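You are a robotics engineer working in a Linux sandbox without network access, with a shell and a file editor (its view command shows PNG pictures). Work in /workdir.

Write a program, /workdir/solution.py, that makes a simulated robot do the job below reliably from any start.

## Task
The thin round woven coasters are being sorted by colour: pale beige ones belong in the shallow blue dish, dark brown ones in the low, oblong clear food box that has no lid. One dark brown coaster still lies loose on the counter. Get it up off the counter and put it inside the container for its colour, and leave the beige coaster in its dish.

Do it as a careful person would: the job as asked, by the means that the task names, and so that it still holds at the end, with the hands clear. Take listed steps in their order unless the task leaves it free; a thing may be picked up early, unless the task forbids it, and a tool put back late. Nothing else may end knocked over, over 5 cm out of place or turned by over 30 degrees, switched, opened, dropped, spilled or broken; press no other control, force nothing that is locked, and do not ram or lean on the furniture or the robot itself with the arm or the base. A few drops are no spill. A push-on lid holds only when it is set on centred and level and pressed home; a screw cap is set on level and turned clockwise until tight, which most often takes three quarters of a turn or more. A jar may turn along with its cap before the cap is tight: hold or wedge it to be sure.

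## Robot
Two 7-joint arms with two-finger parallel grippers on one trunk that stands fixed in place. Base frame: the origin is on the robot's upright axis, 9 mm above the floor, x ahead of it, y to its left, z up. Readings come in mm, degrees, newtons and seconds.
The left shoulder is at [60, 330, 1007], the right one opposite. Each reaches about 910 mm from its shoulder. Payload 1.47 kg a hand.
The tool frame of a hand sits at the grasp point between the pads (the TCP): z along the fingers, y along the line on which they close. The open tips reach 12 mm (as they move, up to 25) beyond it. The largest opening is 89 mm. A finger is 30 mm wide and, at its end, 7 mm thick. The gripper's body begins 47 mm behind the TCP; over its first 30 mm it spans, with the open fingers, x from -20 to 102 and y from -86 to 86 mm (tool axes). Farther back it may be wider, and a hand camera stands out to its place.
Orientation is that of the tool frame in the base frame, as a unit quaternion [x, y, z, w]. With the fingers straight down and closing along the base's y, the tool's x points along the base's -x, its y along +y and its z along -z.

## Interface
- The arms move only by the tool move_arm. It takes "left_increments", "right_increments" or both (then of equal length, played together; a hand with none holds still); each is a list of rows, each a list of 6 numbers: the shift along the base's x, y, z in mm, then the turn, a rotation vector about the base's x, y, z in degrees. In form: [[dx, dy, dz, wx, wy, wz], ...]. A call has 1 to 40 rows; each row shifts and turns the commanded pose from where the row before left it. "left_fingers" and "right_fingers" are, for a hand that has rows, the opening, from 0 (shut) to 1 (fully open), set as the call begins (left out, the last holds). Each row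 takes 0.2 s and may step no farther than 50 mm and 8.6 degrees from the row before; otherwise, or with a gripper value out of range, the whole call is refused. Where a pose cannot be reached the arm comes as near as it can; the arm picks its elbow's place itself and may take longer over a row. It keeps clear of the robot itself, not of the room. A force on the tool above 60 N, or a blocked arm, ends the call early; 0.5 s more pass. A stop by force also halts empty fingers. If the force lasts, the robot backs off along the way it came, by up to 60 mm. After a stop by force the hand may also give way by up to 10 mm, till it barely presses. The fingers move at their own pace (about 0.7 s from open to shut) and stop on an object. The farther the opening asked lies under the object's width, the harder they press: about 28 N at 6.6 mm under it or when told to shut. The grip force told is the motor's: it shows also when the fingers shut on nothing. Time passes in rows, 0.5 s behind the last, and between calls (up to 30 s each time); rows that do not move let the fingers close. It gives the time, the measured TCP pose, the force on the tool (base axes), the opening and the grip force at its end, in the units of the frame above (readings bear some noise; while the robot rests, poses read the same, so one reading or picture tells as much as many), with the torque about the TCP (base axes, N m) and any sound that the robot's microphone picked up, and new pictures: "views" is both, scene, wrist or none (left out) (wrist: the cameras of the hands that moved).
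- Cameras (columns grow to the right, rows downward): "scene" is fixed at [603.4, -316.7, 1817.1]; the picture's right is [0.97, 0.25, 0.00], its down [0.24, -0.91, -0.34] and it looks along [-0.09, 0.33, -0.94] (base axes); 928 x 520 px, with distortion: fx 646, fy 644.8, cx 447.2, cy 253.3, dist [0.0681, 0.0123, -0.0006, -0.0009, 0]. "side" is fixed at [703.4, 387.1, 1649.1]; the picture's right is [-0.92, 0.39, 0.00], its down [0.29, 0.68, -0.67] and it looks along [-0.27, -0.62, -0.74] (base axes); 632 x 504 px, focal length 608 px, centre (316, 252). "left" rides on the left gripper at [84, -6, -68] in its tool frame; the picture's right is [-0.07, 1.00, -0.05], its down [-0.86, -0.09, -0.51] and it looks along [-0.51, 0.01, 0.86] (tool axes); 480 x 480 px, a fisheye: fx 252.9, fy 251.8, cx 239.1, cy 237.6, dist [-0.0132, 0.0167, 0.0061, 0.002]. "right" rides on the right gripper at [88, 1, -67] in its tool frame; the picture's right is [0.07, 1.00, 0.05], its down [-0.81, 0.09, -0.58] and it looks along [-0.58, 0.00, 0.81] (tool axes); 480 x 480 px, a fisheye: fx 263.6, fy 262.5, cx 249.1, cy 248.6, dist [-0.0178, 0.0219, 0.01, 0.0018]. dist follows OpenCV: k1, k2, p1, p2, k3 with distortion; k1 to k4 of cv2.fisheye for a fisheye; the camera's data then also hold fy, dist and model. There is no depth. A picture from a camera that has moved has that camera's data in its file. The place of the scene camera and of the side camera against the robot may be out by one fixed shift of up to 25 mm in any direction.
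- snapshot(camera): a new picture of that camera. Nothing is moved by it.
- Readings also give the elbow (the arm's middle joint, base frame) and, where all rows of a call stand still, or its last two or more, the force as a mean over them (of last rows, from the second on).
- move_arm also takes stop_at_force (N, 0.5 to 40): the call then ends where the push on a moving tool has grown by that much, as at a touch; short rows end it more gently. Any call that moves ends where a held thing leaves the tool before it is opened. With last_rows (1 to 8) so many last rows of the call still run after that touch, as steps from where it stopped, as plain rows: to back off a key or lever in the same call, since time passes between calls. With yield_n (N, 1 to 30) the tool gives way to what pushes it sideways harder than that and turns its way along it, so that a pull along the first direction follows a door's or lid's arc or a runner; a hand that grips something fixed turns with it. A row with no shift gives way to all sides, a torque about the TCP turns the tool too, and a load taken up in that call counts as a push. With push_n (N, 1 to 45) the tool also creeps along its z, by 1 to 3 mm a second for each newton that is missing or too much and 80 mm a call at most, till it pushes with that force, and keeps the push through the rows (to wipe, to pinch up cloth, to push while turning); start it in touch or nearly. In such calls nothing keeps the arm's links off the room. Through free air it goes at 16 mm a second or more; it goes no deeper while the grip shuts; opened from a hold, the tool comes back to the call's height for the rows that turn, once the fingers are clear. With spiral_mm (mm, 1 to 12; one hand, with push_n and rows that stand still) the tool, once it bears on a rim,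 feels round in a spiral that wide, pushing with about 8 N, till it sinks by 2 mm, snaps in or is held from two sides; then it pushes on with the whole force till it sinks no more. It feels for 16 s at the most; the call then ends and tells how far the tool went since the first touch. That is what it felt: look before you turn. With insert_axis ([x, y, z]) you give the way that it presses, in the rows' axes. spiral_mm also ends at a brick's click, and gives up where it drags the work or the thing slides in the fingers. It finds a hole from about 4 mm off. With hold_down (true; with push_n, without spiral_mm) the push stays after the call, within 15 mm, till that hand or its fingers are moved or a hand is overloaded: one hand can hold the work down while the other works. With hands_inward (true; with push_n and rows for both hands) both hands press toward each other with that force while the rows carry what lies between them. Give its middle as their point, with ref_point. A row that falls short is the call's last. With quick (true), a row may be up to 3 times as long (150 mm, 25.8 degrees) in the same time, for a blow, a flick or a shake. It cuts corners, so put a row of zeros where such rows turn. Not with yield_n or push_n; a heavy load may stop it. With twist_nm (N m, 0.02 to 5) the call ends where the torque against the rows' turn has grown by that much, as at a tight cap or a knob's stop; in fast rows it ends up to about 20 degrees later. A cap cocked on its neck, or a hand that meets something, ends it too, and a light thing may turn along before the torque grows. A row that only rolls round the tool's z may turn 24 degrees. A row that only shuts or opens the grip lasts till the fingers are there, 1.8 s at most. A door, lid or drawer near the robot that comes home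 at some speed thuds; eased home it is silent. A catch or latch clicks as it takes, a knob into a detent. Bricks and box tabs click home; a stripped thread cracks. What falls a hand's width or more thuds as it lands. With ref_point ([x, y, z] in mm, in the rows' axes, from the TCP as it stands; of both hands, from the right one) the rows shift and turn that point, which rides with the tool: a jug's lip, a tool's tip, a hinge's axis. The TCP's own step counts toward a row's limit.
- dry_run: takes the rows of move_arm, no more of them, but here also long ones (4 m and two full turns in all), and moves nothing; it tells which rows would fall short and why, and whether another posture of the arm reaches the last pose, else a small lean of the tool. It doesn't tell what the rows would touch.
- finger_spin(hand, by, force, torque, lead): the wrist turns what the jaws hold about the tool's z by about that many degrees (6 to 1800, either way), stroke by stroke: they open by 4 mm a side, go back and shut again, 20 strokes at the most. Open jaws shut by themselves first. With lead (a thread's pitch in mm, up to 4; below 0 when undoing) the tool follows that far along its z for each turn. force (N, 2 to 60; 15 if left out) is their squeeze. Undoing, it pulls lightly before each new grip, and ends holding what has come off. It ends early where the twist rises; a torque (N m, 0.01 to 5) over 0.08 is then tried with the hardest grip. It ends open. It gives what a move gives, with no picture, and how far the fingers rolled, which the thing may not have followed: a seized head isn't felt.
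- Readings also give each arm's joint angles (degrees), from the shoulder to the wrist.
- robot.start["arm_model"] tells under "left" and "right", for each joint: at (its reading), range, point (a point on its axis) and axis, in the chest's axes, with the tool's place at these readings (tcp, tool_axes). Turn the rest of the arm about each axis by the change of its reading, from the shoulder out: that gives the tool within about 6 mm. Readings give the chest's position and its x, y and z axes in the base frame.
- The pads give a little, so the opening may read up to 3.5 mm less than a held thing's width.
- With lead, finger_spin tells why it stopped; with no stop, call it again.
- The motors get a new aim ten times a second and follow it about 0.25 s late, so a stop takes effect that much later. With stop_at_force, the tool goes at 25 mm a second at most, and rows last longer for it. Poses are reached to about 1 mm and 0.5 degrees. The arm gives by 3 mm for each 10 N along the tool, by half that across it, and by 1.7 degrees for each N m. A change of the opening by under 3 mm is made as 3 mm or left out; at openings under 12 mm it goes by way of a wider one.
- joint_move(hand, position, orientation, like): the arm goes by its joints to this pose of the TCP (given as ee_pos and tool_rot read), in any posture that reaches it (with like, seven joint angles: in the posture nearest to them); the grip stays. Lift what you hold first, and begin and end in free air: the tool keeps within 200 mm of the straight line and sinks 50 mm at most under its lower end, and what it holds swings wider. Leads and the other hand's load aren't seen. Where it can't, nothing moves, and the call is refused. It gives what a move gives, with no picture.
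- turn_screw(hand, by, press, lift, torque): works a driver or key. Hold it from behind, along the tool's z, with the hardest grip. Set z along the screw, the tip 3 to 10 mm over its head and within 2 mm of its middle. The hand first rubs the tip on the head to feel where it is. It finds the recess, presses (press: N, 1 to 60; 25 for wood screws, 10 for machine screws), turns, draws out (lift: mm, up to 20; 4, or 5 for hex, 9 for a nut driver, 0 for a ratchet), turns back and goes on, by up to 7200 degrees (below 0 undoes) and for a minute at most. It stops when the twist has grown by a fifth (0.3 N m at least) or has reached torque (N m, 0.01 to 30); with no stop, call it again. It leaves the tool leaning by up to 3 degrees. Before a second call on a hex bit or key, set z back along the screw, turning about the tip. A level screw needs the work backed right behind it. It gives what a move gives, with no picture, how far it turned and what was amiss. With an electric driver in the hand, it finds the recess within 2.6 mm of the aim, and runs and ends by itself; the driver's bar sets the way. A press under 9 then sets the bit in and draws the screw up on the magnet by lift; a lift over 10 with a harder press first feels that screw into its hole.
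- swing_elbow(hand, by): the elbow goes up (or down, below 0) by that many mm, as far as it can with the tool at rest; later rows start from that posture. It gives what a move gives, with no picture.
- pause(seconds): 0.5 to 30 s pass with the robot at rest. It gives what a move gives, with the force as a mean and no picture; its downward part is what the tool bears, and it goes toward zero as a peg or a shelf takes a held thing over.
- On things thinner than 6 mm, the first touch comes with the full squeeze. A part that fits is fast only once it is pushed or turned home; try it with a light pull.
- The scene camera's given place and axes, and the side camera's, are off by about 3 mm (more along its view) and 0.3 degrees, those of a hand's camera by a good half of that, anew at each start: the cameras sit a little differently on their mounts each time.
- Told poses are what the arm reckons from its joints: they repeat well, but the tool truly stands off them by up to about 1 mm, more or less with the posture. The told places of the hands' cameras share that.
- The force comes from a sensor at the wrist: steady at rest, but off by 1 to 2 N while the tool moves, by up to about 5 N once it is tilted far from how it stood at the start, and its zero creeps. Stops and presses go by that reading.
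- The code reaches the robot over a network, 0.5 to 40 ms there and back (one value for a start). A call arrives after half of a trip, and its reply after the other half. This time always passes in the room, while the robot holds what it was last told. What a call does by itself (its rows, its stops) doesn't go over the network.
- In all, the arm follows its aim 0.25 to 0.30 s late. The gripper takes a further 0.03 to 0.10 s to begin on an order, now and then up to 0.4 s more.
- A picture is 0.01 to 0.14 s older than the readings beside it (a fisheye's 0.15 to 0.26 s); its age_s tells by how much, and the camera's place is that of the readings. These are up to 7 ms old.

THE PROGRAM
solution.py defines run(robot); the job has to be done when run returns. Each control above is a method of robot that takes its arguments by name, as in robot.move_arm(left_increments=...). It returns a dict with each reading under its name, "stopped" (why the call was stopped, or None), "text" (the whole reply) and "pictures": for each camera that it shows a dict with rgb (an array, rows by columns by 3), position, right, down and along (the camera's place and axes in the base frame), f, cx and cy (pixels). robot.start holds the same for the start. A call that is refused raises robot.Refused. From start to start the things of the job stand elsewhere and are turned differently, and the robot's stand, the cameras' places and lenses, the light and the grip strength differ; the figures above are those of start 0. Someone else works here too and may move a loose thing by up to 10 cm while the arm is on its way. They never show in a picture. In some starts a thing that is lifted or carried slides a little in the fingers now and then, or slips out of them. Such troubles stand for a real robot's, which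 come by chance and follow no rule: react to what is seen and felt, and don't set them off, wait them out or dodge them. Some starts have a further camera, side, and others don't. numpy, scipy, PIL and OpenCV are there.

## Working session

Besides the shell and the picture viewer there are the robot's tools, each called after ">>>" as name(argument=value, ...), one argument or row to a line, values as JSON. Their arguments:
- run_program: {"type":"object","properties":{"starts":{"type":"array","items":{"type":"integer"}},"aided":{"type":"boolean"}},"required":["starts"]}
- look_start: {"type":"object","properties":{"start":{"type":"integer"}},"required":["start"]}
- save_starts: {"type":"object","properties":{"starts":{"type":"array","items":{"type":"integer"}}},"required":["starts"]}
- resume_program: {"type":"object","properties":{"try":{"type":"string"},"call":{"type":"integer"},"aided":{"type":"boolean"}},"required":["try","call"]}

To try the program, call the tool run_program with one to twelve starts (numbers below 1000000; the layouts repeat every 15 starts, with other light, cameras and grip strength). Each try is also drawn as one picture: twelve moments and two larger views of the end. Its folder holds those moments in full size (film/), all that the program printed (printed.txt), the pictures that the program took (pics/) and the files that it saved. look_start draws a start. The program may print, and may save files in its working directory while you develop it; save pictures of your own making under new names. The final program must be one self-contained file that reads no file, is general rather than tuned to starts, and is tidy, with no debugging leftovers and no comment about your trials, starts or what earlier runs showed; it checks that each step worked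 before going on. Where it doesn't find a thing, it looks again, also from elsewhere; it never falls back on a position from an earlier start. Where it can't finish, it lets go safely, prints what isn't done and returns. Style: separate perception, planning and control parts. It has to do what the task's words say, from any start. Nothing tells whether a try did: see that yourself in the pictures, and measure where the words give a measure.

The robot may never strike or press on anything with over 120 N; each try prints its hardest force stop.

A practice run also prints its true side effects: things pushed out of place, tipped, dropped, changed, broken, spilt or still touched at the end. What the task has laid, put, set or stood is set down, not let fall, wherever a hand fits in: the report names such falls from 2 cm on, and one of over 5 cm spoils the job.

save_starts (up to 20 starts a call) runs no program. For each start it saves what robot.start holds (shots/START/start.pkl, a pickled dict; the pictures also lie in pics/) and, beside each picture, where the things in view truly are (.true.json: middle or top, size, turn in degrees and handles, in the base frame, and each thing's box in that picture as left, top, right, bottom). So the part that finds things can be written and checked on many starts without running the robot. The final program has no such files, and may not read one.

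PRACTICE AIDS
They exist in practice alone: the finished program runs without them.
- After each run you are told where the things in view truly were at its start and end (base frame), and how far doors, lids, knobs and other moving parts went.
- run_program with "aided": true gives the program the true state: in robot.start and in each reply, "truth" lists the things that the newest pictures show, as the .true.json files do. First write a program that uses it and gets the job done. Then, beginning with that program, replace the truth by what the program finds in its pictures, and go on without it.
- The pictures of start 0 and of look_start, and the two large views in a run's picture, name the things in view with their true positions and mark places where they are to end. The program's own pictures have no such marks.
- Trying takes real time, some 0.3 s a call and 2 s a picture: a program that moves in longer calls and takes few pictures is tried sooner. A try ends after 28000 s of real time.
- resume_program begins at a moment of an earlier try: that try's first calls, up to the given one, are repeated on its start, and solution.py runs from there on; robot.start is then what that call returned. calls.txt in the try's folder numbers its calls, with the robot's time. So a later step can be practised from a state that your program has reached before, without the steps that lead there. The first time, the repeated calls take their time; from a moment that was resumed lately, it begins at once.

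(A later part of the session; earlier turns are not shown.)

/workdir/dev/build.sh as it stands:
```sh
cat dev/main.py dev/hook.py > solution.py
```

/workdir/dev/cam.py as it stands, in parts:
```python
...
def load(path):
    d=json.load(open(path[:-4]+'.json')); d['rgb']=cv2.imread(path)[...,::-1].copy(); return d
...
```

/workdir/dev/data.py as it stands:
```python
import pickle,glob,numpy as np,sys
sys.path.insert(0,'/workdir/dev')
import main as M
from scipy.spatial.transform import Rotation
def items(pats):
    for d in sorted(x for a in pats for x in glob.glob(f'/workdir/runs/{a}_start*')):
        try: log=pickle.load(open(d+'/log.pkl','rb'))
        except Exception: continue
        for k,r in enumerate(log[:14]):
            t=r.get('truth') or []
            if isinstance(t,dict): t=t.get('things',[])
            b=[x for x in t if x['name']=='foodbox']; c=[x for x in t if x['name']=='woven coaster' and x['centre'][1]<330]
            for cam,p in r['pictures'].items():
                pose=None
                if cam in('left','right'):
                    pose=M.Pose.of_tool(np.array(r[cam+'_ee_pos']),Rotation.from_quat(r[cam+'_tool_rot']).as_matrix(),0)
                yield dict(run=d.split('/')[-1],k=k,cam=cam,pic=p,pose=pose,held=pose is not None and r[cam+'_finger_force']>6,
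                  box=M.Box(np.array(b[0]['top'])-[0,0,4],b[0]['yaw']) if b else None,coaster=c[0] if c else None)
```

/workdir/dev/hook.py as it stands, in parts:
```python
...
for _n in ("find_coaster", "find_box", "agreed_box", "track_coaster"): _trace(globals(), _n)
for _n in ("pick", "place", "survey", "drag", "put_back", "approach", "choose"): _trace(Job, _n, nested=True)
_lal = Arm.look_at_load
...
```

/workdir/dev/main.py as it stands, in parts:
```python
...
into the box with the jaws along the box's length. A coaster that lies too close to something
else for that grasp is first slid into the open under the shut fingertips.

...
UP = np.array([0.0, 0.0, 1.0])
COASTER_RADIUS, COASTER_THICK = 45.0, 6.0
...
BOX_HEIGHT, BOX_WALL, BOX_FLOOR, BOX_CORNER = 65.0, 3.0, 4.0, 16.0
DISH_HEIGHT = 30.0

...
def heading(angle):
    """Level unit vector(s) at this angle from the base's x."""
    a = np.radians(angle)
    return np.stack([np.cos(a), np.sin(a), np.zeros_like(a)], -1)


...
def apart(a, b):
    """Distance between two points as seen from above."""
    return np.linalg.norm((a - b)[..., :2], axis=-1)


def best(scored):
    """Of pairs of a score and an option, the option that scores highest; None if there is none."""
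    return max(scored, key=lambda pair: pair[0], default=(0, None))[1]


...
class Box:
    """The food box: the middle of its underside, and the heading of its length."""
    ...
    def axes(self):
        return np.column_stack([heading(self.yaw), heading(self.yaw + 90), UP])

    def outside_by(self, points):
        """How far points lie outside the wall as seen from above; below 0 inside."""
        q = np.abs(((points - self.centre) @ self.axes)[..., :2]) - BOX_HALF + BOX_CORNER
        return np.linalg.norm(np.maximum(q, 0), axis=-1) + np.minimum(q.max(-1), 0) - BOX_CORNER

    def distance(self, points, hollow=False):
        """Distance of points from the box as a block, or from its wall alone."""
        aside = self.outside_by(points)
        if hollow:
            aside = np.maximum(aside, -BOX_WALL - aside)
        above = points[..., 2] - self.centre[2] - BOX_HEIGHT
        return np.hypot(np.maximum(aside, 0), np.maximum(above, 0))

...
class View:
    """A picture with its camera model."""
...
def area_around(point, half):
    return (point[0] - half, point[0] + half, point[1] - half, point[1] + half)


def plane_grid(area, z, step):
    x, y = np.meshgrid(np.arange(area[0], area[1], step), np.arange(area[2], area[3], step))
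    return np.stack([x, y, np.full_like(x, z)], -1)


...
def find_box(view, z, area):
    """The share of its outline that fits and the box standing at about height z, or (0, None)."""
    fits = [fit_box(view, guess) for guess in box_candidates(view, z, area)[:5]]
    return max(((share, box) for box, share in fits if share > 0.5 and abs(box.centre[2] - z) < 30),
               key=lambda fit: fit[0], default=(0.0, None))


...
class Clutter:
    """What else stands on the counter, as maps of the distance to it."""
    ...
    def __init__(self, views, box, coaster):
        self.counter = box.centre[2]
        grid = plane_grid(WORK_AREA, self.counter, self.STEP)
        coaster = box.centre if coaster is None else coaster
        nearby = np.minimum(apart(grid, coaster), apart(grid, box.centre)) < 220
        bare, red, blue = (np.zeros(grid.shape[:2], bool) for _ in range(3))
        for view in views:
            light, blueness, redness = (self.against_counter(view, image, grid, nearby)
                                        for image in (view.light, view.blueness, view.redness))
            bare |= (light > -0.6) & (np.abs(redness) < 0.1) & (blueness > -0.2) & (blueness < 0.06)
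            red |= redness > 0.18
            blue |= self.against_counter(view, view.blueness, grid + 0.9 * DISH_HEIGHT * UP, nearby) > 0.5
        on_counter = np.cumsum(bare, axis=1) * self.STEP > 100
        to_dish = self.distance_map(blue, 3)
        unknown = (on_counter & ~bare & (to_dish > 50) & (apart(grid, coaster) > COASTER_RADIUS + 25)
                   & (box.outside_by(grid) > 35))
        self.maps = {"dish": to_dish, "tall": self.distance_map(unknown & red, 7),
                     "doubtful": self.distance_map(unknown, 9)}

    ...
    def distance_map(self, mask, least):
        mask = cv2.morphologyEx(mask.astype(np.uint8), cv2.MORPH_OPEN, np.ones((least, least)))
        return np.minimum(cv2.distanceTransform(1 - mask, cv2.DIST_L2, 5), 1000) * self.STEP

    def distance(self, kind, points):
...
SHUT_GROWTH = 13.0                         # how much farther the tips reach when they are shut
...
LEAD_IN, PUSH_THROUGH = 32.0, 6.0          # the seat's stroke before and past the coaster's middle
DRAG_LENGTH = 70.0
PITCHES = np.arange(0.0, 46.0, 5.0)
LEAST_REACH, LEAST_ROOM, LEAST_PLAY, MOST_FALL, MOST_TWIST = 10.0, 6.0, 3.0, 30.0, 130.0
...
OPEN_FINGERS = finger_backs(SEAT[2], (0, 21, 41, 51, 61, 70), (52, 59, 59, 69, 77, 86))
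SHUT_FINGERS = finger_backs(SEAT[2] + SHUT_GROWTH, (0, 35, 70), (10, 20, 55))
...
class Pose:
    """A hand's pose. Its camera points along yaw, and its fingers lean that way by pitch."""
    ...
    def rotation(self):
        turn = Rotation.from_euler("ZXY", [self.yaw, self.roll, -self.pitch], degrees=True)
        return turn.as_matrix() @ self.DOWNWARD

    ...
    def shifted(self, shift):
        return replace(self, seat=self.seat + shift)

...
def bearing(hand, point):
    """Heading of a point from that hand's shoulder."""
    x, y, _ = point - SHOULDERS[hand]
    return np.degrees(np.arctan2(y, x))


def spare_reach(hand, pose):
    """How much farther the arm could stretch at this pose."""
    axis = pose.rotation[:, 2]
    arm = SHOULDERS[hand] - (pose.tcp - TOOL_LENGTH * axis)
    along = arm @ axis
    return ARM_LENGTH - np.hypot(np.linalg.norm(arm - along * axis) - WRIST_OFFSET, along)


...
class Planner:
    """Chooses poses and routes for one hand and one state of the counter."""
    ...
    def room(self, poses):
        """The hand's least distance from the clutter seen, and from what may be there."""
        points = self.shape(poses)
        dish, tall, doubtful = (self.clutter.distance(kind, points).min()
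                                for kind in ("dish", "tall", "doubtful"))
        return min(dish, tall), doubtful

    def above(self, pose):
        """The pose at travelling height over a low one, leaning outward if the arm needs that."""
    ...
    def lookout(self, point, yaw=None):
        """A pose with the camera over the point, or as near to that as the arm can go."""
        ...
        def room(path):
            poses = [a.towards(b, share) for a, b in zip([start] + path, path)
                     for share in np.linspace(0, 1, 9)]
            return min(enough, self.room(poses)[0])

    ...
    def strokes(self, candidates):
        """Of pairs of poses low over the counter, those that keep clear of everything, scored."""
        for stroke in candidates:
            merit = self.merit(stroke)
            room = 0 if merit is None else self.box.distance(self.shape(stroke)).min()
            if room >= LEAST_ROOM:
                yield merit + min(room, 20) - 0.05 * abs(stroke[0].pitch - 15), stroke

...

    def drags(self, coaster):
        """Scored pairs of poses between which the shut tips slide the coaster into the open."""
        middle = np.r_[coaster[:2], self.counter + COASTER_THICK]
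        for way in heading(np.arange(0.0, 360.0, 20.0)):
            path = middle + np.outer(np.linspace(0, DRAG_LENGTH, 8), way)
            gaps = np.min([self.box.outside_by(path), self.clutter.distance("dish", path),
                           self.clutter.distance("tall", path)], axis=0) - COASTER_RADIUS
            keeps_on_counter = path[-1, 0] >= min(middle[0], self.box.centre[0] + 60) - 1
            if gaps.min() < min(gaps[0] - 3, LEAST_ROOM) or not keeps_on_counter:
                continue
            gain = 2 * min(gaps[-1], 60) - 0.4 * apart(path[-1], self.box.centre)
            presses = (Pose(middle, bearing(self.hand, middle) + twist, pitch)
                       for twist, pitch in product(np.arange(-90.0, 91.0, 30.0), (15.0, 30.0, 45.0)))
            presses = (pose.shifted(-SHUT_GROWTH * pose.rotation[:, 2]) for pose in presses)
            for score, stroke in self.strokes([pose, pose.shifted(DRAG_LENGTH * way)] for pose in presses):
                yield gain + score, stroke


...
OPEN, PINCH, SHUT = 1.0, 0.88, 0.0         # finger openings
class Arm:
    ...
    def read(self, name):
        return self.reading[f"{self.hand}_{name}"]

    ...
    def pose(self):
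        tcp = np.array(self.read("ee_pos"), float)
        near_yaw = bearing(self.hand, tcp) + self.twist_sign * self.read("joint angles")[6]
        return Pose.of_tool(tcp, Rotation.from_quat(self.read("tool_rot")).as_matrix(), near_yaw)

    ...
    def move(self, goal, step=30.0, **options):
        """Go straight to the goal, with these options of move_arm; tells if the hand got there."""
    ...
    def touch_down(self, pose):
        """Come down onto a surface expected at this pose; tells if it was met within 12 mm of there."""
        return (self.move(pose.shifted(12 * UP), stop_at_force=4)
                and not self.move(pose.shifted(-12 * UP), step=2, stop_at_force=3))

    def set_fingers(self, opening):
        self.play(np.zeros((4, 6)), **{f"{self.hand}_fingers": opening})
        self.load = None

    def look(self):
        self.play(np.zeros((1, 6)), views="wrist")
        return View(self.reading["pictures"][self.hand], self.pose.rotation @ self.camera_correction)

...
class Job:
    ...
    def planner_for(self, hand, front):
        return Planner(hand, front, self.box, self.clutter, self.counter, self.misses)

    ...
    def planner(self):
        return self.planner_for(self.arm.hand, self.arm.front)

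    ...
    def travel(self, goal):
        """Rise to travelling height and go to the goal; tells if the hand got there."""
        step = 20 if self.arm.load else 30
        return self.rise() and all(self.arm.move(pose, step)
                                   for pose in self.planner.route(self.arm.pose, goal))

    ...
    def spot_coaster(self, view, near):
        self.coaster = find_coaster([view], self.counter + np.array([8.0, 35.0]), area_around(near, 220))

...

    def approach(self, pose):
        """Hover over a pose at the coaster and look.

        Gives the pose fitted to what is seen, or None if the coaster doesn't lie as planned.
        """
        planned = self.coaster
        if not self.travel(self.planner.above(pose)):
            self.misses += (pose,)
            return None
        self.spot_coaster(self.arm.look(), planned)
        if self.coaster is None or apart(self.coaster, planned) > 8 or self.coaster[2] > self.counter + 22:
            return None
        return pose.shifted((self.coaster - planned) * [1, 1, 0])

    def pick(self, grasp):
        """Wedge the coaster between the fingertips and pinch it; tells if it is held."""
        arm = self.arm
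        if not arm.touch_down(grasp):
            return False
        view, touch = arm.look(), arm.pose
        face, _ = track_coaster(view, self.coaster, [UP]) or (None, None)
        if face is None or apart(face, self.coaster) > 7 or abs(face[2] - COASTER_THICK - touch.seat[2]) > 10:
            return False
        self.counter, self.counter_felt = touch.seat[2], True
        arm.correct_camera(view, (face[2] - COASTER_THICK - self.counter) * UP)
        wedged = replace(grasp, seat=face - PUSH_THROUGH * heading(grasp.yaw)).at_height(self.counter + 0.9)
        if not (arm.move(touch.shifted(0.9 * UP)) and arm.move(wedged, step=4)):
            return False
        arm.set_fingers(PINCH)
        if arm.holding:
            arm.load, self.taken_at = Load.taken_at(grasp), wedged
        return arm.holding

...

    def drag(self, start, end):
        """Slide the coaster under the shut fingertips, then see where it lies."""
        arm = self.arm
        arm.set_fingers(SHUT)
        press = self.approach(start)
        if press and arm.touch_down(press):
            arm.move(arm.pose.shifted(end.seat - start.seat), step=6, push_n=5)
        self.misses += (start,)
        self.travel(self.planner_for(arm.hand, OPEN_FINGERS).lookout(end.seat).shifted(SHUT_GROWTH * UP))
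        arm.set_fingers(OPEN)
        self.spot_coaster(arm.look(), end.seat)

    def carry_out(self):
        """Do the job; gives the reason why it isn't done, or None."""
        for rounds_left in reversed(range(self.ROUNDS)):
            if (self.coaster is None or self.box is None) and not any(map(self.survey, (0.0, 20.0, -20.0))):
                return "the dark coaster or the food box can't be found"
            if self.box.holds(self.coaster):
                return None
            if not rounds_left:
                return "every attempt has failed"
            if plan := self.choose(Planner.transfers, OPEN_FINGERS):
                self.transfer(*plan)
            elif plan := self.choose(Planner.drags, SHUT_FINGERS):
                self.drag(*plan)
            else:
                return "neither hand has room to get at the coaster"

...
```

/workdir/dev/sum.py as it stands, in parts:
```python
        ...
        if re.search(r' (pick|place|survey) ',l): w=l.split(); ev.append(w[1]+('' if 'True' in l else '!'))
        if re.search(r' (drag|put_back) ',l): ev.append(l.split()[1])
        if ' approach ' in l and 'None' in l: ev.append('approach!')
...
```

View /workdir/runs/016_start25/film.png

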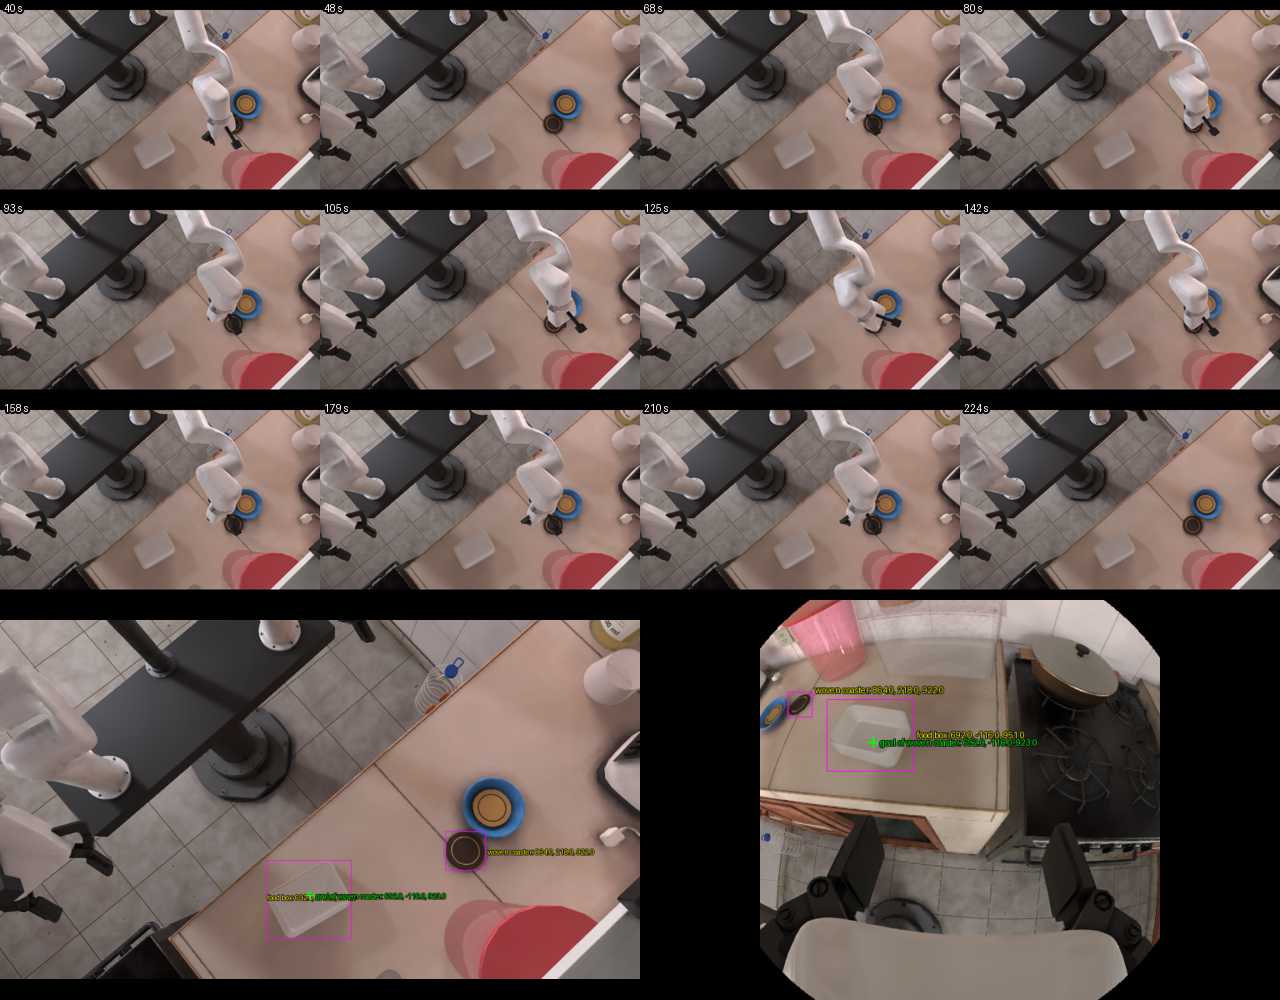

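```bash
cd /workdir && python3 - <<'EOF'
s=open('dev/main.py').read()
def swap(a,b,new):
    global s
    i=s.index(a); j=s.index(b,i); s=s[:i]+new+s[j:]
s=s.replace("else for that grasp is first slid into the open under the shut fingertips.","else for that grasp is first pushed into the open with the shut fingertips.")
s=s.replace("DRAG_LENGTH = 70.0\n","PUSH_LENGTH, PUSH_RUN_UP = 65.0, 18.0      # the coaster's way, and the shut tips' way to its edge\n")
swap("    def drags(self","\n\n# -----",'''    def pushes(self, coaster):
        """Scored strokes with which the shut tips push the coaster into the open by its edge."""
        middle = np.r_[coaster[:2], self.counter]
        yaws = bearing(self.hand, middle) + np.arange(-100.0, 101.0, 20.0)
        for way in heading(np.arange(0.0, 360.0, 15.0)):
            path = middle + np.outer(np.linspace(0, PUSH_LENGTH, 8), way)
            gaps = np.min([self.box.outside_by(path), self.clutter.distance("dish", path),
                           self.clutter.distance("tall", path)], axis=0) - COASTER_RADIUS
            keeps_on_counter = path[-1, 0] >= min(middle[0], self.box.centre[0] + 20) - 1
            if gaps.min() < min(gaps[0] - 3, LEAST_ROOM) or not keeps_on_counter:
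                continue
            gain = 2 * min(gaps[-1], 50) - 0.3 * apart(path[-1], self.box.centre)
            tips = (Pose(middle - COASTER_RADIUS * way, yaw, pitch)
                    for yaw, pitch in product(yaws, (15.0, 30.0, 45.0)) if heading(yaw) @ way < 0.1)
            strokes = ([tip.shifted(ahead * way - SHUT_GROWTH * tip.rotation[:, 2])
                        for ahead in np.linspace(-PUSH_RUN_UP, PUSH_LENGTH, 3)] for tip in tips)
            for score, stroke in self.strokes(strokes):
                yield gain + score - 8 * heading(stroke[0].yaw) @ way, (stroke[0], stroke[-1])
''')
s=s.replace('"""Of pairs of poses low over the counter, those that keep clear of everything, scored."""','"""Of strokes of poses low over the counter, those that keep clear of everything, scored."""')
swap("    def approach(self","    def pick(self",'''    def approach(self, grasp):
        """Hover over the grasp and look; gives it fitted to what is seen, or None if that differs much."""
        planned = self.coaster
        if not self.travel(self.planner.above(grasp)):
            self.misses += (grasp,)
            return None
        self.spot_coaster(self.arm.look(), planned)
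        if self.coaster is None or apart(self.coaster, planned) > 8:
            return None
        return grasp.shifted((self.coaster - planned) * [1, 1, 0])

''')
swap("    def drag(self","    def carry_out",'''    def push(self, start, end):
        """Push the coaster along the counter with the shut fingertips, then see where it lies."""
        arm, way = self.arm, end.seat - start.seat
        arm.set_fingers(SHUT)
        if self.travel(self.planner.above(start)) and arm.touch_down(start):
            arm.move(arm.pose.shifted(1.2 * UP))
            arm.move(arm.pose.shifted(way), step=5, stop_at_force=6)
            arm.move(arm.pose.shifted(-0.05 * way))
        self.misses += (start,)
        near = self.coaster + 0.75 * way
        self.travel(self.planner_for(arm.hand, OPEN_FINGERS).lookout(near))
        arm.set_fingers(OPEN)
        self.spot_coaster(arm.look(), near)

''')
s=s.replace('''            if not rounds_left:
''','''            if self.coaster[2] > self.counter + COASTER_THICK + 20:
                return "it lies on top of something, where the fingers can't take it"
            if not rounds_left:
''')
s=s.replace("""self.choose(Planner.drags, SHUT_FINGERS):
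                self.drag(*plan)""","""self.choose(Planner.pushes, SHUT_FINGERS):
                self.push(*plan)""")
open('dev/main.py','w').write(s)
EOF
sed -i 's/"drag", "put_back"/"push", "put_back"/' dev/hook.py; sed -i 's/(drag|put_back)/(push|put_back)/' dev/sum.py; sh dev/build.sh
cat > dev/t15.py <<'EOF'
# planner coverage for displaced coasters, with clutter from logged survey views
import sys; sys.path.insert(0,'/workdir/dev')
from data import *
from multiprocessing import Pool
import cv2; cv2.setNumThreads(1)
def scene(d):
    log=pickle.load(open(d+'/log.pkl','rb')); views=[];T={}
    for r in log[:4]:
        for cam,p in r['pictures'].items(): views.append(M.View(p))
        t=r.get('truth') or []
        if isinstance(t,dict): t=t.get('things',[])
        for x in t:
            if x['name']=='woven coaster' and x['centre'][1]>330: continue
            T.setdefault(x['name'],x)
    box=M.Box(np.array(T['foodbox']['top'])-[0,0,4],T['foodbox']['yaw']); c=np.array(T['woven coaster']['centre'])+[0,0,3.]
    _,b=M.find_box(views[2],box.centre[2],M.area_around(box.centre,60))
    if b: views[2].origin+=box.centre-b.centre
    return views,box,c,T,M.Clutter(views[:3],box,c)
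def work(d):
    views,box,c,T,cl=scene(d); rng=np.random.default_rng(1); out=[]
    dish=np.array(T['shallow dish']['centre']); tub=np.array(T['tall plastic tub']['centre'])
    def choose(m,front,p): return M.best((s,(h,q)) for h in M.SHOULDERS for s,q in m(M.Planner(h,front,box,cl,box.centre[2],()),p))
    while len(out)<N:
        p=c+M.heading(rng.uniform(0,360))*rng.uniform(50,100)
        if box.outside_by(p)<46 or M.apart(p,dish)<108 or M.apart(p,tub)<45+85 or p[0]<min(c[0],box.centre[0])-15: continue
        q=p.copy(); res='fail'
        for k in range(4):
            if choose(M.Planner.transfers,M.OPEN_FINGERS,q): res=k; break
            pl=choose(M.Planner.pushes,M.SHUT_FINGERS,q)
            if not pl: res=f'nopush{k}'; break
            w=pl[1][1].seat-pl[1][0].seat; q=q+w/np.linalg.norm(w)*(M.PUSH_LENGTH+5)
        out.append((res,p))
    from collections import Counter
    return d[-14:],dict(Counter(r for r,_ in out)),[(r,np.round(p[:2]).tolist(),round(box.outside_by(p)-45),round(M.apart(p,dish)-113),round(M.apart(p,tub)-130)) for r,p in out if isinstance(r,str)][:4]
N=int(sys.argv[1]) if __name__=='__main__' else 0
if __name__=='__main__':
    ds={}
    for d in sorted(x for a in sys.argv[2:] for x in glob.glob(f'/workdir/runs/{a}_start*')): ds.setdefault(int(d.split('start')[1])%15,d)
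    with Pool(4) as P:
        for r in P.imap(work,[ds[k] for k in sorted(ds)]): print(*r,flush=True)
EOF
nproc; OMP_NUM_THREADS=1 OPENBLAS_NUM_THREADS=1 timeout 550 python3 dev/t15.py 40 011 012
```

```text
2multiprocessing.pool.RemoteTraceback: 
"""
Traceback (most recent call last):
  File "/workdir/dev/t15.py", line 21, in work
    dish=np.array(T['shallow dish']['centre']); tub=np.array(T['tall plastic tub']['centre'])
                  ~^^^^^^^^^^^^^^^^
KeyError: 'shallow dish'
"""

The above exception was the direct cause of the following exception:

Traceback (most recent call last):
  File "/workdir/dev/t15.py", line 40, in <module>
    for r in P.imap(work,[ds[k] for k in sorted(ds)]): print(*r,flush=True)
             ~~~~~~^^^^^^^^^^^^^^^^^^^^^^^^^^^^^^^^^^
KeyError: 'shallow dish'
```

>>> resume_program(
  try="012_start25",
  call=19,
  aided=true,
)

```text
start 25: the program ran to its end; ended at 63 s after 10 calls; force stops 0; side effects: none; picture: runs/017_start25/film.png
truly, at the start (base frame, mm): woven coaster middle [811.0, 138.0, 922.0], turned -75.0 degrees; foodbox top [692.0, -116.0, 923.0], turned 76.0 degrees; food box middle [692.0, -116.0, 951.0], turned 76.0 degrees
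truly, at the end (base frame, mm): woven coaster middle [861.0, 225.0, 922.0], turned -76.0 degrees; foodbox top [692.0, -116.0, 923.0], turned 76.0 degrees; food box middle [692.0, -116.0, 951.0], turned 76.0 degrees
truly, parts that move: blender pulse button slides from 0 (shut) to 4 (open) mm: -0 at the start, -0 to -0 on the way, -0 at the end; blender high button slides from 0 (shut) to 4 (open) mm: -0 at the start, -0 to -0 on the way, -0 at the end; blender medium button slides from 0 (shut) to 4 (open) mm: -0 at the start, -0 to -0 on the way, -0 at the end
Not done: the dark coaster wasn't seen to lie in the food box, as neither hand has room to get at the coaster.
```

```bash
cd /workdir && python3 - <<'EOF'
import json,glob,pickle
for n in range(15):
    T={}
    for m in (n,n+15,n+30,n+45):
        for f in glob.glob(f'shots/{m}/**/*.true.json',recursive=True):
            t=json.load(open(f)); t=t.get('things',t) if isinstance(t,dict) else t
            for x in t:
                if x['name'] in('shallow dish','tall plastic tub','storage box'): T.setdefault(x['name'],(x['centre'],x.get('size')))
    for d in glob.glob('runs/01*_start*'):
        if int(d.split('start')[1])%15!=n: continue
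        try: log=pickle.load(open(d+'/log.pkl','rb'))
        except Exception: continue
        for r in log:
            t=r.get('truth') or []
            if isinstance(t,dict): t=t.get('things',[])
            for x in t:
                if x['name'] in('shallow dish','tall plastic tub','storage box'): T.setdefault(x['name'],(x['centre'],x.get('size')))
    print(n,T)
EOF
```

```text
0 {'storage box': ([898.0, -370.0, 1016.0], [320.0, 200.0, 210.0]), 'tall plastic tub': ([958.0, -31.0, 1047.0], [216.0, 205.0, 272.0]), 'shallow dish': ([811.0, 209.0, 926.0], [136.0, 129.0, 30.0])}
1 {'shallow dish': ([699.0, 495.0, 944.0], [136.0, 129.0, 30.0]), 'tall plastic tub': ([955.0, 195.0, 1065.0], [216.0, 205.0, 272.0]), 'storage box': ([1048.0, -93.0, 1034.0], [320.0, 200.0, 210.0])}
2 {'storage box': ([1004.0, -256.0, 1030.0], [320.0, 200.0, 210.0]), 'tall plastic tub': ([996.0, 92.0, 1061.0], [216.0, 205.0, 272.0]), 'shallow dish': ([765.0, 415.0, 940.0], [136.0, 129.0, 30.0])}
3 {'shallow dish': ([627.0, 397.0, 930.0], [136.0, 129.0, 30.0]), 'tall plastic tub': ([924.0, 166.0, 1051.0], [216.0, 205.0, 272.0]), 'storage box': ([970.0, -154.0, 1020.0], [320.0, 200.0, 210.0])}
4 {'shallow dish': ([744.0, 366.0, 944.0], [136.0, 129.0, 30.0]), 'tall plastic tub': ([977.0, 97.0, 1065.0], [216.0, 205.0, 272.0]), 'storage box': ([1065.0, -230.0, 1034.0], [320.0, 200.0, 210.0])}
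5 {'shallow dish': ([708.0, 385.0, 937.0], [136.0, 129.0, 30.0]), 'tall plastic tub': ([937.0, 53.0, 1058.0], [216.0, 205.0, 272.0]), 'storage box': ([976.0, -256.0, 1027.0], [320.0, 200.0, 210.0])}
6 {'shallow dish': ([656.0, 488.0, 936.0], [136.0, 129.0, 30.0]), 'tall plastic tub': ([983.0, 189.0, 1057.0], [216.0, 205.0, 272.0]), 'storage box': ([1019.0, -157.0, 1026.0], [320.0, 200.0, 210.0])}
7 {'shallow dish': ([740.0, 392.0, 933.0], [136.0, 129.0, 30.0]), 'tall plastic tub': ([944.0, 42.0, 1054.0], [216.0, 205.0, 272.0]), 'storage box': ([970.0, -296.0, 1023.0], [320.0, 200.0, 210.0])}
8 {'tall plastic tub': ([970.0, 12.0, 1052.0], [216.0, 205.0, 272.0]), 'storage box': ([971.0, -322.0, 1021.0], [320.0, 200.0, 210.0]), 'shallow dish': ([776.0, 407.0, 931.0], [136.0, 129.0, 30.0])}
9 {'tall plastic tub': ([952.0, 7.0, 1065.0], [216.0, 205.0, 272.0]), 'storage box': ([1007.0, -305.0, 1034.0], [320.0, 200.0, 210.0]), 'shallow dish': ([866.0, 268.0, 944.0], [136.0, 129.0, 30.0])}
10 {'storage box': ([1003.0, -245.0, 1024.0], [320.0, 200.0, 210.0]), 'tall plastic tub': ([1034.0, 104.0, 1055.0], [216.0, 205.0, 272.0]), 'shallow dish': ([835.0, 333.0, 933.0], [136.0, 129.0, 30.0])}
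11 {'tall plastic tub': ([1003.0, 178.0, 1064.0], [216.0, 205.0, 272.0]), 'storage box': ([1027.0, -170.0, 1033.0], [320.0, 200.0, 210.0]), 'shallow dish': ([792.0, 370.0, 943.0], [136.0, 129.0, 30.0])}
12 {'tall plastic tub': ([939.0, 171.0, 1065.0], [216.0, 205.0, 272.0]), 'shallow dish': ([776.0, 410.0, 943.0], [136.0, 129.0, 30.0]), 'storage box': ([1011.0, -124.0, 1034.0], [320.0, 200.0, 210.0])}
13 {'shallow dish': ([666.0, 450.0, 937.0], [136.0, 129.0, 30.0]), 'storage box': ([933.0, -191.0, 1028.0], [320.0, 200.0, 210.0]), 'tall plastic tub': ([1005.0, 146.0, 1059.0], [216.0, 205.0, 272.0])}
14 {'storage box': ([972.0, -299.0, 1033.0], [320.0, 200.0, 210.0]), 'tall plastic tub': ([1038.0, -7.0, 1065.0], [216.0, 205.0, 272.0]), 'shallow dish': ([834.0, 271.0, 943.0], [136.0, 129.0, 30.0])}
```

```bash
cd /workdir && python3 - <<'EOF'
s=open('dev/t15.py').read()
s=s.replace("def scene(d):","""DISH=[(811,209),(699,495),(765,415),(627,397),(744,366),(708,385),(656,488),(740,392),(776,407),(866,268),(835,333),(792,370),(776,410),(666,450),(834,271)]
TUB=[(958,-31),(955,195),(996,92),(924,166),(977,97),(937,53),(983,189),(944,42),(970,12),(952,7),(1034,104),(1003,178),(939,171),(1005,146),(1038,-7)]
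def scene(d):""")
s=s.replace("    box=M.Box(np.array(T['foodbox']","    n=int(d.split('start')[1])%15; T['shallow dish']={'centre':[*DISH[n],0]}; T['tall plastic tub']={'centre':[*TUB[n],0]}\n    box=M.Box(np.array(T['foodbox']")
s=s.replace("Pool(4)","Pool(2)")
open('dev/t15.py','w').write(s)
EOF
cat > dev/t16.py <<'EOF'
import sys; sys.path.insert(0,'/workdir/dev')
from t15 import *
ds={}
for d in sorted(x for a in sys.argv[1:] for x in glob.glob(f'/workdir/runs/{a}_start*')): ds.setdefault(int(d.split('start')[1])%15,d)
tiles=[]
for k in sorted(ds):
    views,box,c,T,cl=scene(ds[k])
    g=M.plane_grid(M.WORK_AREA,box.centre[2],4.0)
    im=np.full(g.shape,235,np.uint8)
    im[cl.maps['doubtful']==0]=(170,170,170); im[cl.maps['tall']==0]=(120,120,255); im[cl.maps['dish']==0]=(255,150,100)
    im=cv2.resize(im,None,fx=2,fy=2,interpolation=cv2.INTER_NEAREST)
    px=lambda p:(int((p[0]-480)/2+1),int((p[1]+500)/2+1))
    cv2.circle(im,px(T['shallow dish']['centre']),34,(0,0,0),1); cv2.circle(im,px(T['tall plastic tub']['centre']),53,(0,0,0),1); cv2.circle(im,px(c),22,(0,60,120),1)
    cv2.polylines(im,[np.array([px(box.centre+box.axes@[a*80,b*55,0]) for a,b in((1,1),(1,-1),(-1,-1),(-1,1))])],True,(0,140,0),1)
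    im=np.ascontiguousarray(np.transpose(im,(1,0,2))[::-1,::-1]); cv2.putText(im,str(k),(5,310),0,0.8,(0,0,0),2); tiles.append(im)
while len(tiles)%3: tiles.append(tiles[0]*0)
cv2.imwrite('/workdir/dev/v.png',np.vstack([np.hstack(tiles[i:i+3]) for i in range(0,len(tiles),3)]))
EOF
python3 dev/t16.py 011 012
```

```text
(no output)
```

View /workdir/dev/v.png

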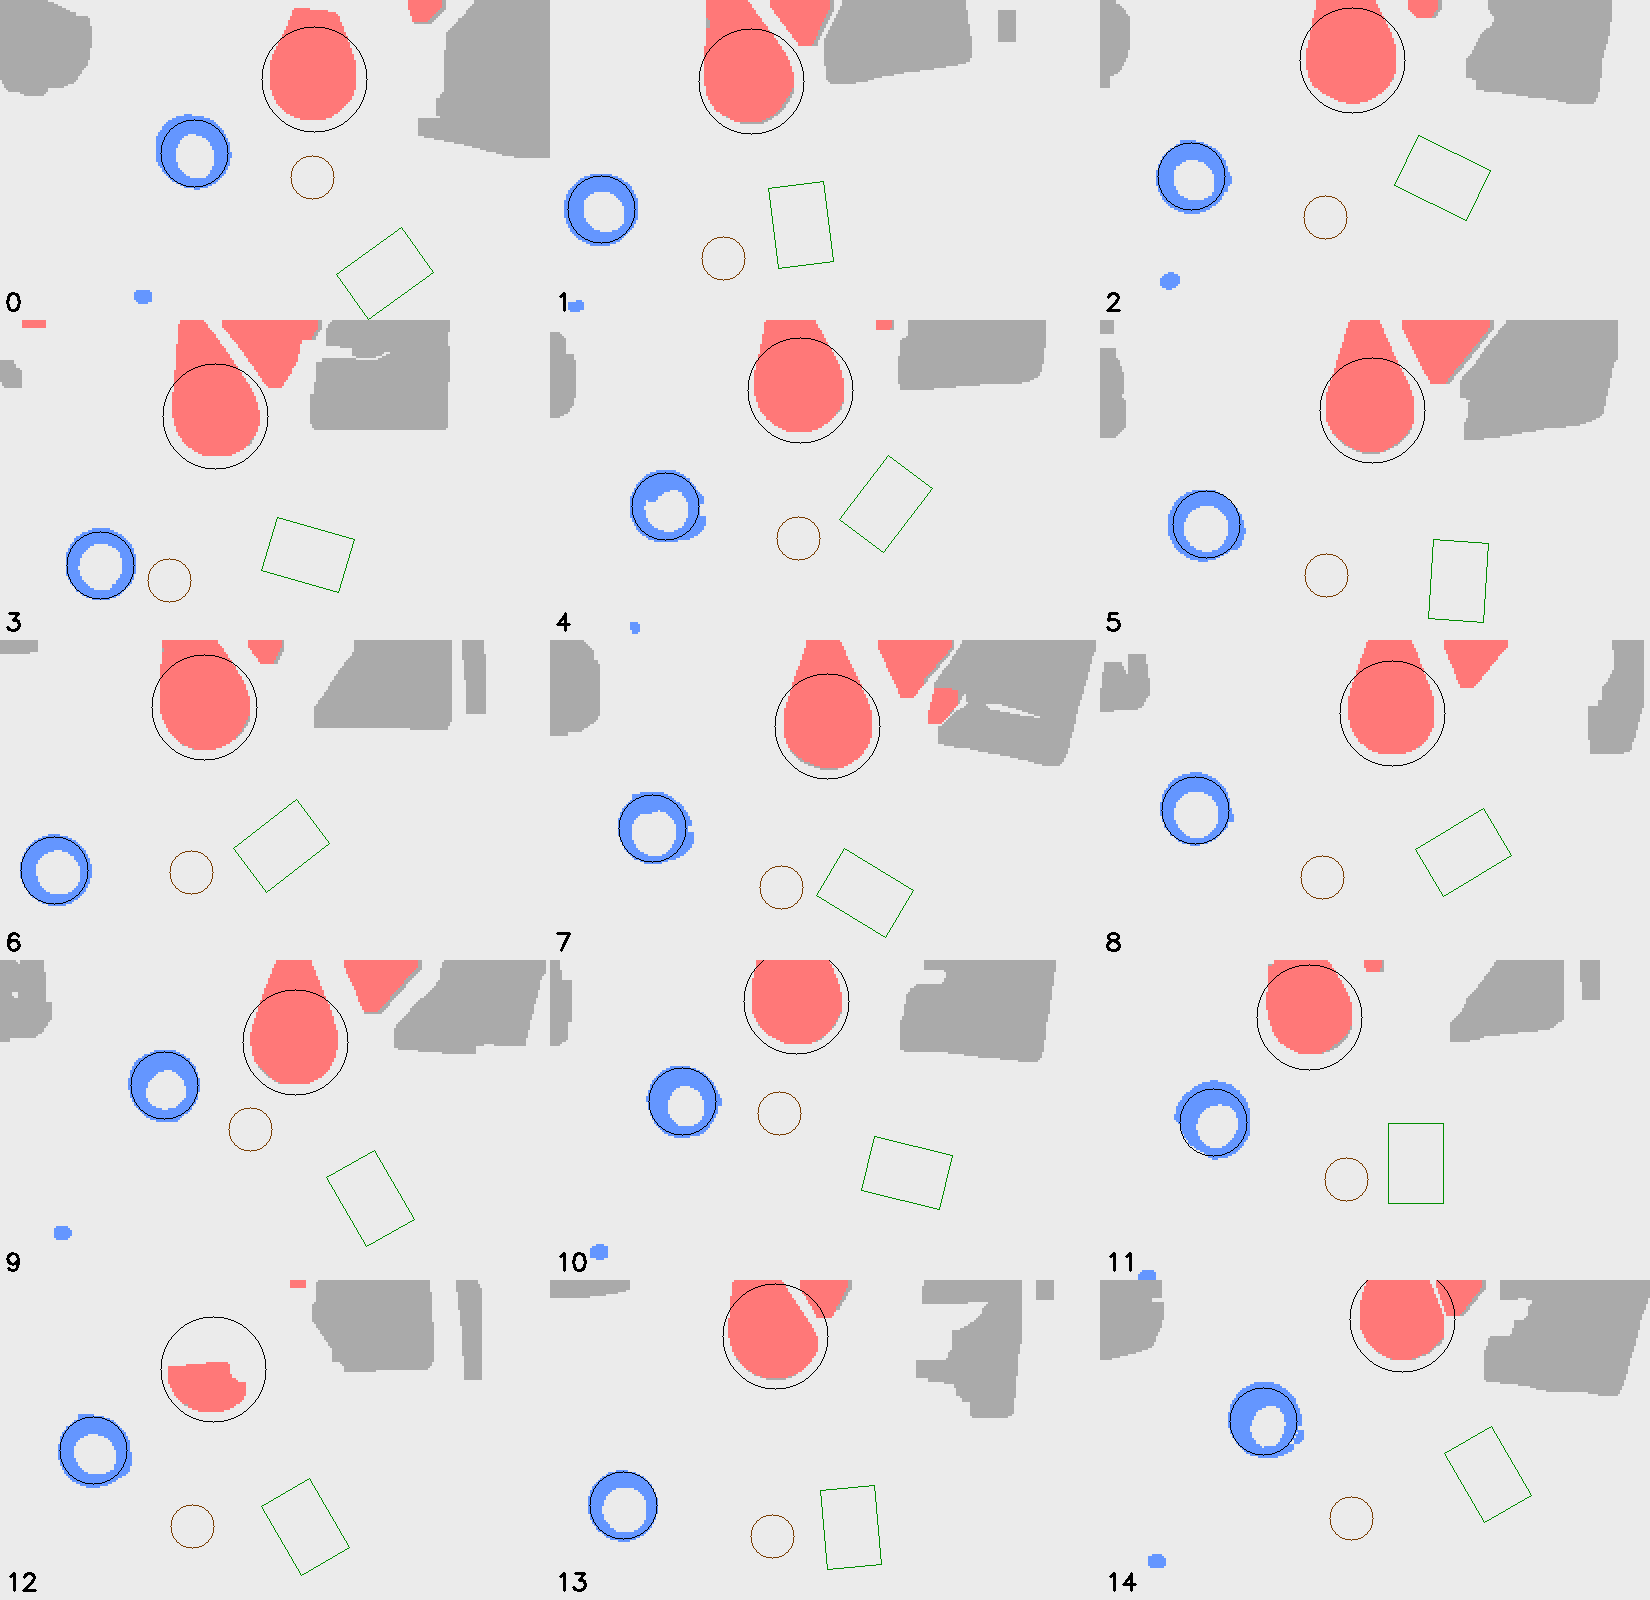

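```bash
cd /workdir && cat > dev/t17.py <<'EOF'
import sys; sys.path.insert(0,'/workdir/dev')
from t15 import *
views,box,c,T,cl=scene('/workdir/runs/012_start25')
P=M.Planner('left',M.SHUT_FINGERS,box,cl,box.centre[2],())
mid=np.array([861,225,box.centre[2]])
for a in (180,195,210,225,240,255,270,285):
    way=M.heading(a)
    path = mid + np.outer(np.linspace(0, 65, 8), way)
    gaps = np.min([box.outside_by(path), cl.distance("dish", path), cl.distance("tall", path)], axis=0) - 45
    print(a,np.round(gaps))
    for tw in (-20,0,20,40):
        row=[]
        for p in (30,45,55,60):
            t=M.Pose(mid-63*way,M.bearing('left',mid)+tw,p); t=t.shifted(-13*t.rotation[:,2])
            row.append((round(M.spare_reach('left',t)),round(M.spare_reach('left',P.above(t))),round(P.room([t])[0]),round(P.room([P.above(t)])[0])))
        print('   ',tw,row)
EOF
python3 dev/t17.py
```

```text
180 [ -7. -11. -12. -13. -12. -11.  -5.  -2.]
    -20 [(-50, -23, -9, 0), (1, 21, 13, 34), (26, 16, 2, 36), (35, 28, 0, 44)]
    0 [(-43, -15, -3, 2), (11, 16, 11, 21), (36, 28, 0, 27), (45, 40, 0, 36)]
    20 [(-50, -22, 14, 17), (2, 22, 11, 32), (27, 17, 2, 24), (36, 29, 0, 29)]
    40 [(-71, -43, 10, 15), (-28, -7, 19, 29), (-7, 11, 17, 34), (2, 17, 17, 37)]
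195 [ -7. -11.  -8.  -5.  -4.   1.   3.  10.]
    -20 [(-47, -20, 2, 13), (3, 17, 10, 41), (28, 19, 0, 46), (38, 31, 0, 57)]
    0 [(-39, -11, 12, 17), (15, 20, 4, 33), (40, 32, 0, 41), (49, 43, 0, 49)]
    20 [(-45, -18, 14, 32), (7, 20, 4, 41), (32, 22, 0, 38), (41, 34, 0, 44)]
    40 [(-66, -38, 17, 28), (-23, -1, 11, 36), (0, 17, 2, 42), (8, 18, 0, 44)]
210 [-7. -7. -4. -1.  3. 13. 18. 24.]
    -20 [(-41, -13, 14, 25), (10, 23, 1, 55), (35, 25, 0, 60), (44, 37, 0, 60)]
    0 [(-31, -4, 6, 32), (23, 19, 0, 42), (48, 39, 0, 57), (56, 51, 0, 59)]
    20 [(-37, -9, 6, 48), (15, 20, 0, 51), (40, 31, 0, 54), (50, 43, 0, 57)]
    40 [(-57, -30, 7, 44), (-13, 8, 1, 50), (9, 20, 0, 52), (18, 16, 0, 50)]
225 [-7. -6.  1.  7. 11. 19. 29. 33.]
    -20 [(-30, -3, 4, 45), (20, 15, 0, 54), (45, 35, 0, 52), (54, 47, 0, 52)]
    0 [(-20, 7, 0, 49), (33, 20, 0, 52), (59, 50, 0, 52), (67, 62, 0, 52)]
    20 [(-25, 2, 0, 51), (27, 22, 0, 51), (52, 43, 0, 51), (61, 55, 0, 51)]
    40 [(-45, -18, 0, 52), (-1, 21, 0, 51), (22, 19, 0, 51), (31, 22, 0, 51)]
240 [-7. -2.  5. 13. 20. 27. 35. 43.]
    -20 [(-18, 9, 0, 49), (33, 18, 0, 48), (57, 47, 0, 48), (67, 59, 0, 48)]
    0 [(-7, 20, 0, 49), (47, 33, 0, 48), (72, 63, 0, 48), (81, 75, 0, 48)]
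    20 [(-12, 15, 0, 48), (41, 26, 0, 48), (66, 57, 0, 48), (75, 69, 0, 48)]
    40 [(-31, -4, 0, 48), (14, 18, 0, 48), (37, 25, 0, 48), (46, 37, 0, 48)]
255 [-7. -1.  6. 13. 25. 33. 41. 48.]
    -20 [(-3, 24, 0, 48), (48, 32, 0, 48), (72, 62, 0, 48), (82, 74, 0, 48)]
    0 [(8, 24, 0, 48), (62, 48, 0, 48), (88, 79, 0, 48), (96, 90, 0, 48)]
    20 [(4, 20, 0, 48), (57, 42, 0, 48), (82, 72, 0, 48), (91, 84, 0, 48)]
    40 [(-15, 12, 0, 48), (30, 24, 0, 48), (53, 41, 0, 48), (62, 53, 0, 48)]
270 [-7. -1.  7. 19. 27. 35. 47. 53.]
    -20 [(13, 17, 0, 48), (64, 48, 0, 48), (89, 78, 0, 48), (98, 90, 0, 48)]
    0 [(24, 16, 0, 48), (79, 64, 0, 48), (104, 95, 0, 48), (113, 107, 0, 48)]
    20 [(20, 24, 0, 48), (73, 58, 0, 48), (98, 88, 0, 48), (108, 101, 0, 48)]
    40 [(1, 16, 0, 48), (46, 30, 0, 48), (69, 57, 0, 48), (78, 69, 0, 48)]
285 [-7.  1.  8. 17. 29. 37. 42. 38.]
    -20 [(29, 20, 0, 48), (80, 64, 0, 48), (105, 94, 0, 48), (115, 106, 0, 48)]
    0 [(40, 19, 0, 48), (95, 79, 0, 48), (120, 111, 0, 48), (129, 123, 0, 48)]
    20 [(36, 27, 0, 48), (89, 73, 0, 48), (114, 104, 0, 48), (124, 116, 0, 48)]
    40 [(17, 20, 0, 48), (62, 45, 0, 48), (85, 72, 0, 48), (94, 84, 0, 48)]
```

```bash
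cd /workdir && python3 - <<'EOF'
s=open('dev/main.py').read()
s=s.replace("np.arange(-100.0, 101.0, 20.0)","np.arange(-110.0, 111.0, 10.0)")
s=s.replace("""            gaps = np.min([self.box.outside_by(path), self.clutter.distance("dish", path),
""","""            gaps = np.min([self.box.outside_by(path), self.clutter.distance("dish", path) + DISH_OVERHANG,
""")
s=s.replace("if gaps.min() < min(gaps[0] - 3, LEAST_ROOM) or not keeps_on_counter:","if gaps.min() < min(gaps[0], 0) - 3 or not keeps_on_counter:")
s=s.replace("gain = 2 * min(gaps[-1], 50) - 0.3","gain = 2 * min(gaps[-1], 50) + min(gaps.min(), 10) - 0.3")
s=s.replace("DISH_HEIGHT = 30.0","DISH_HEIGHT, DISH_OVERHANG = 30.0, 12.0    # the rim's height, and how far it juts out past the foot")
s=s.replace("""        to_dish = self.distance_map(blue, 3)
""","""        _, blobs, sizes, _ = cv2.connectedComponentsWithStats(blue.astype(np.uint8))
        to_dish = self.distance_map(blue & (sizes[blobs, cv2.CC_STAT_AREA] * self.STEP ** 2 > 2000), 3)
""")
open('dev/main.py','w').write(s)
EOF
sh dev/build.sh; OMP_NUM_THREADS=1 OPENBLAS_NUM_THREADS=1 timeout 570 python3 dev/t15.py 40 011 012
```

```text
uns/011_start0 {0: 29, 1: 11} []
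ns/012_start16 {0: 40} []
uns/011_start2 {0: 40} []
ns/012_start18 {0: 40} []
uns/011_start4 {1: 7, 0: 21, 'fail': 12} [('fail', [764.0, 80.0], 33, 173, 84), ('fail', [736.0, 57.0], 2, 196, 114), ('fail', [744.0, 151.0], 96, 102, 109), ('fail', [742.0, 99.0], 45, 154, 105)]
uns/011_start5 {0: 40} []
uns/011_start6 {0: 40} []
uns/011_start7 {0: 40} []
uns/011_start8 {1: 5, 0: 35} []
uns/011_start9 {0: 27, 2: 5, 1: 6, 'nopush1': 1, 'nopush0': 1} [('nopush1', [853.0, 115.0], 200, 41, 16), ('nopush0', [819.0, 32.0], 119, 127, 5)]
ns/012_start25 {0: 24, 'nopush0': 3, 1: 6, 'nopush1': 5, 'nopush2': 2} [('nopush0', [871.0, 215.0], 244, 11, 67), ('nopush1', [895.0, 117.0], 174, 111, 10), ('nopush0', [863.0, 221.0], 247, 2, 77), ('nopush1', [851.0, 74.0], 113, 146, 55)]
ns/012_start26 {0: 38, 1: 2} []
ns/011_start12 {0: 40} []
ns/011_start13 {0: 40} []
ns/011_start14 {0: 40} []
```

>>> resume_program(
  try="012_start25",
  call=19,
  aided=true,
)

```text
start 25: the program ran to its end; ended at 64 s after 10 calls; force stops 0; side effects: none; picture: runs/018_start25/film.png
truly, at the start (base frame, mm): woven coaster middle [811.0, 138.0, 922.0], turned -75.0 degrees; foodbox top [692.0, -116.0, 923.0], turned 76.0 degrees; food box middle [692.0, -116.0, 951.0], turned 76.0 degrees
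truly, at the end (base frame, mm): woven coaster middle [861.0, 225.0, 922.0], turned -76.0 degrees; foodbox top [692.0, -116.0, 923.0], turned 76.0 degrees; food box middle [692.0, -116.0, 951.0], turned 76.0 degrees
truly, parts that move: blender pulse button slides from 0 (shut) to 4 (open) mm: -0 at the start, -0 to -0 on the way, -0 at the end; blender high button slides from 0 (shut) to 4 (open) mm: -0 at the start, -0 to -0 on the way, -0 at the end; blender medium button slides from 0 (shut) to 4 (open) mm: -0 at the start, -0 to -0 on the way, -0 at the end; blender low button slides from 0 (shut) to 4 (open) mm: -0 at the start, -0 to -0 on the way, -0 at the end
Not done: the dark coaster wasn't seen to lie in the food box, as neither hand has room to get at the coaster.
```

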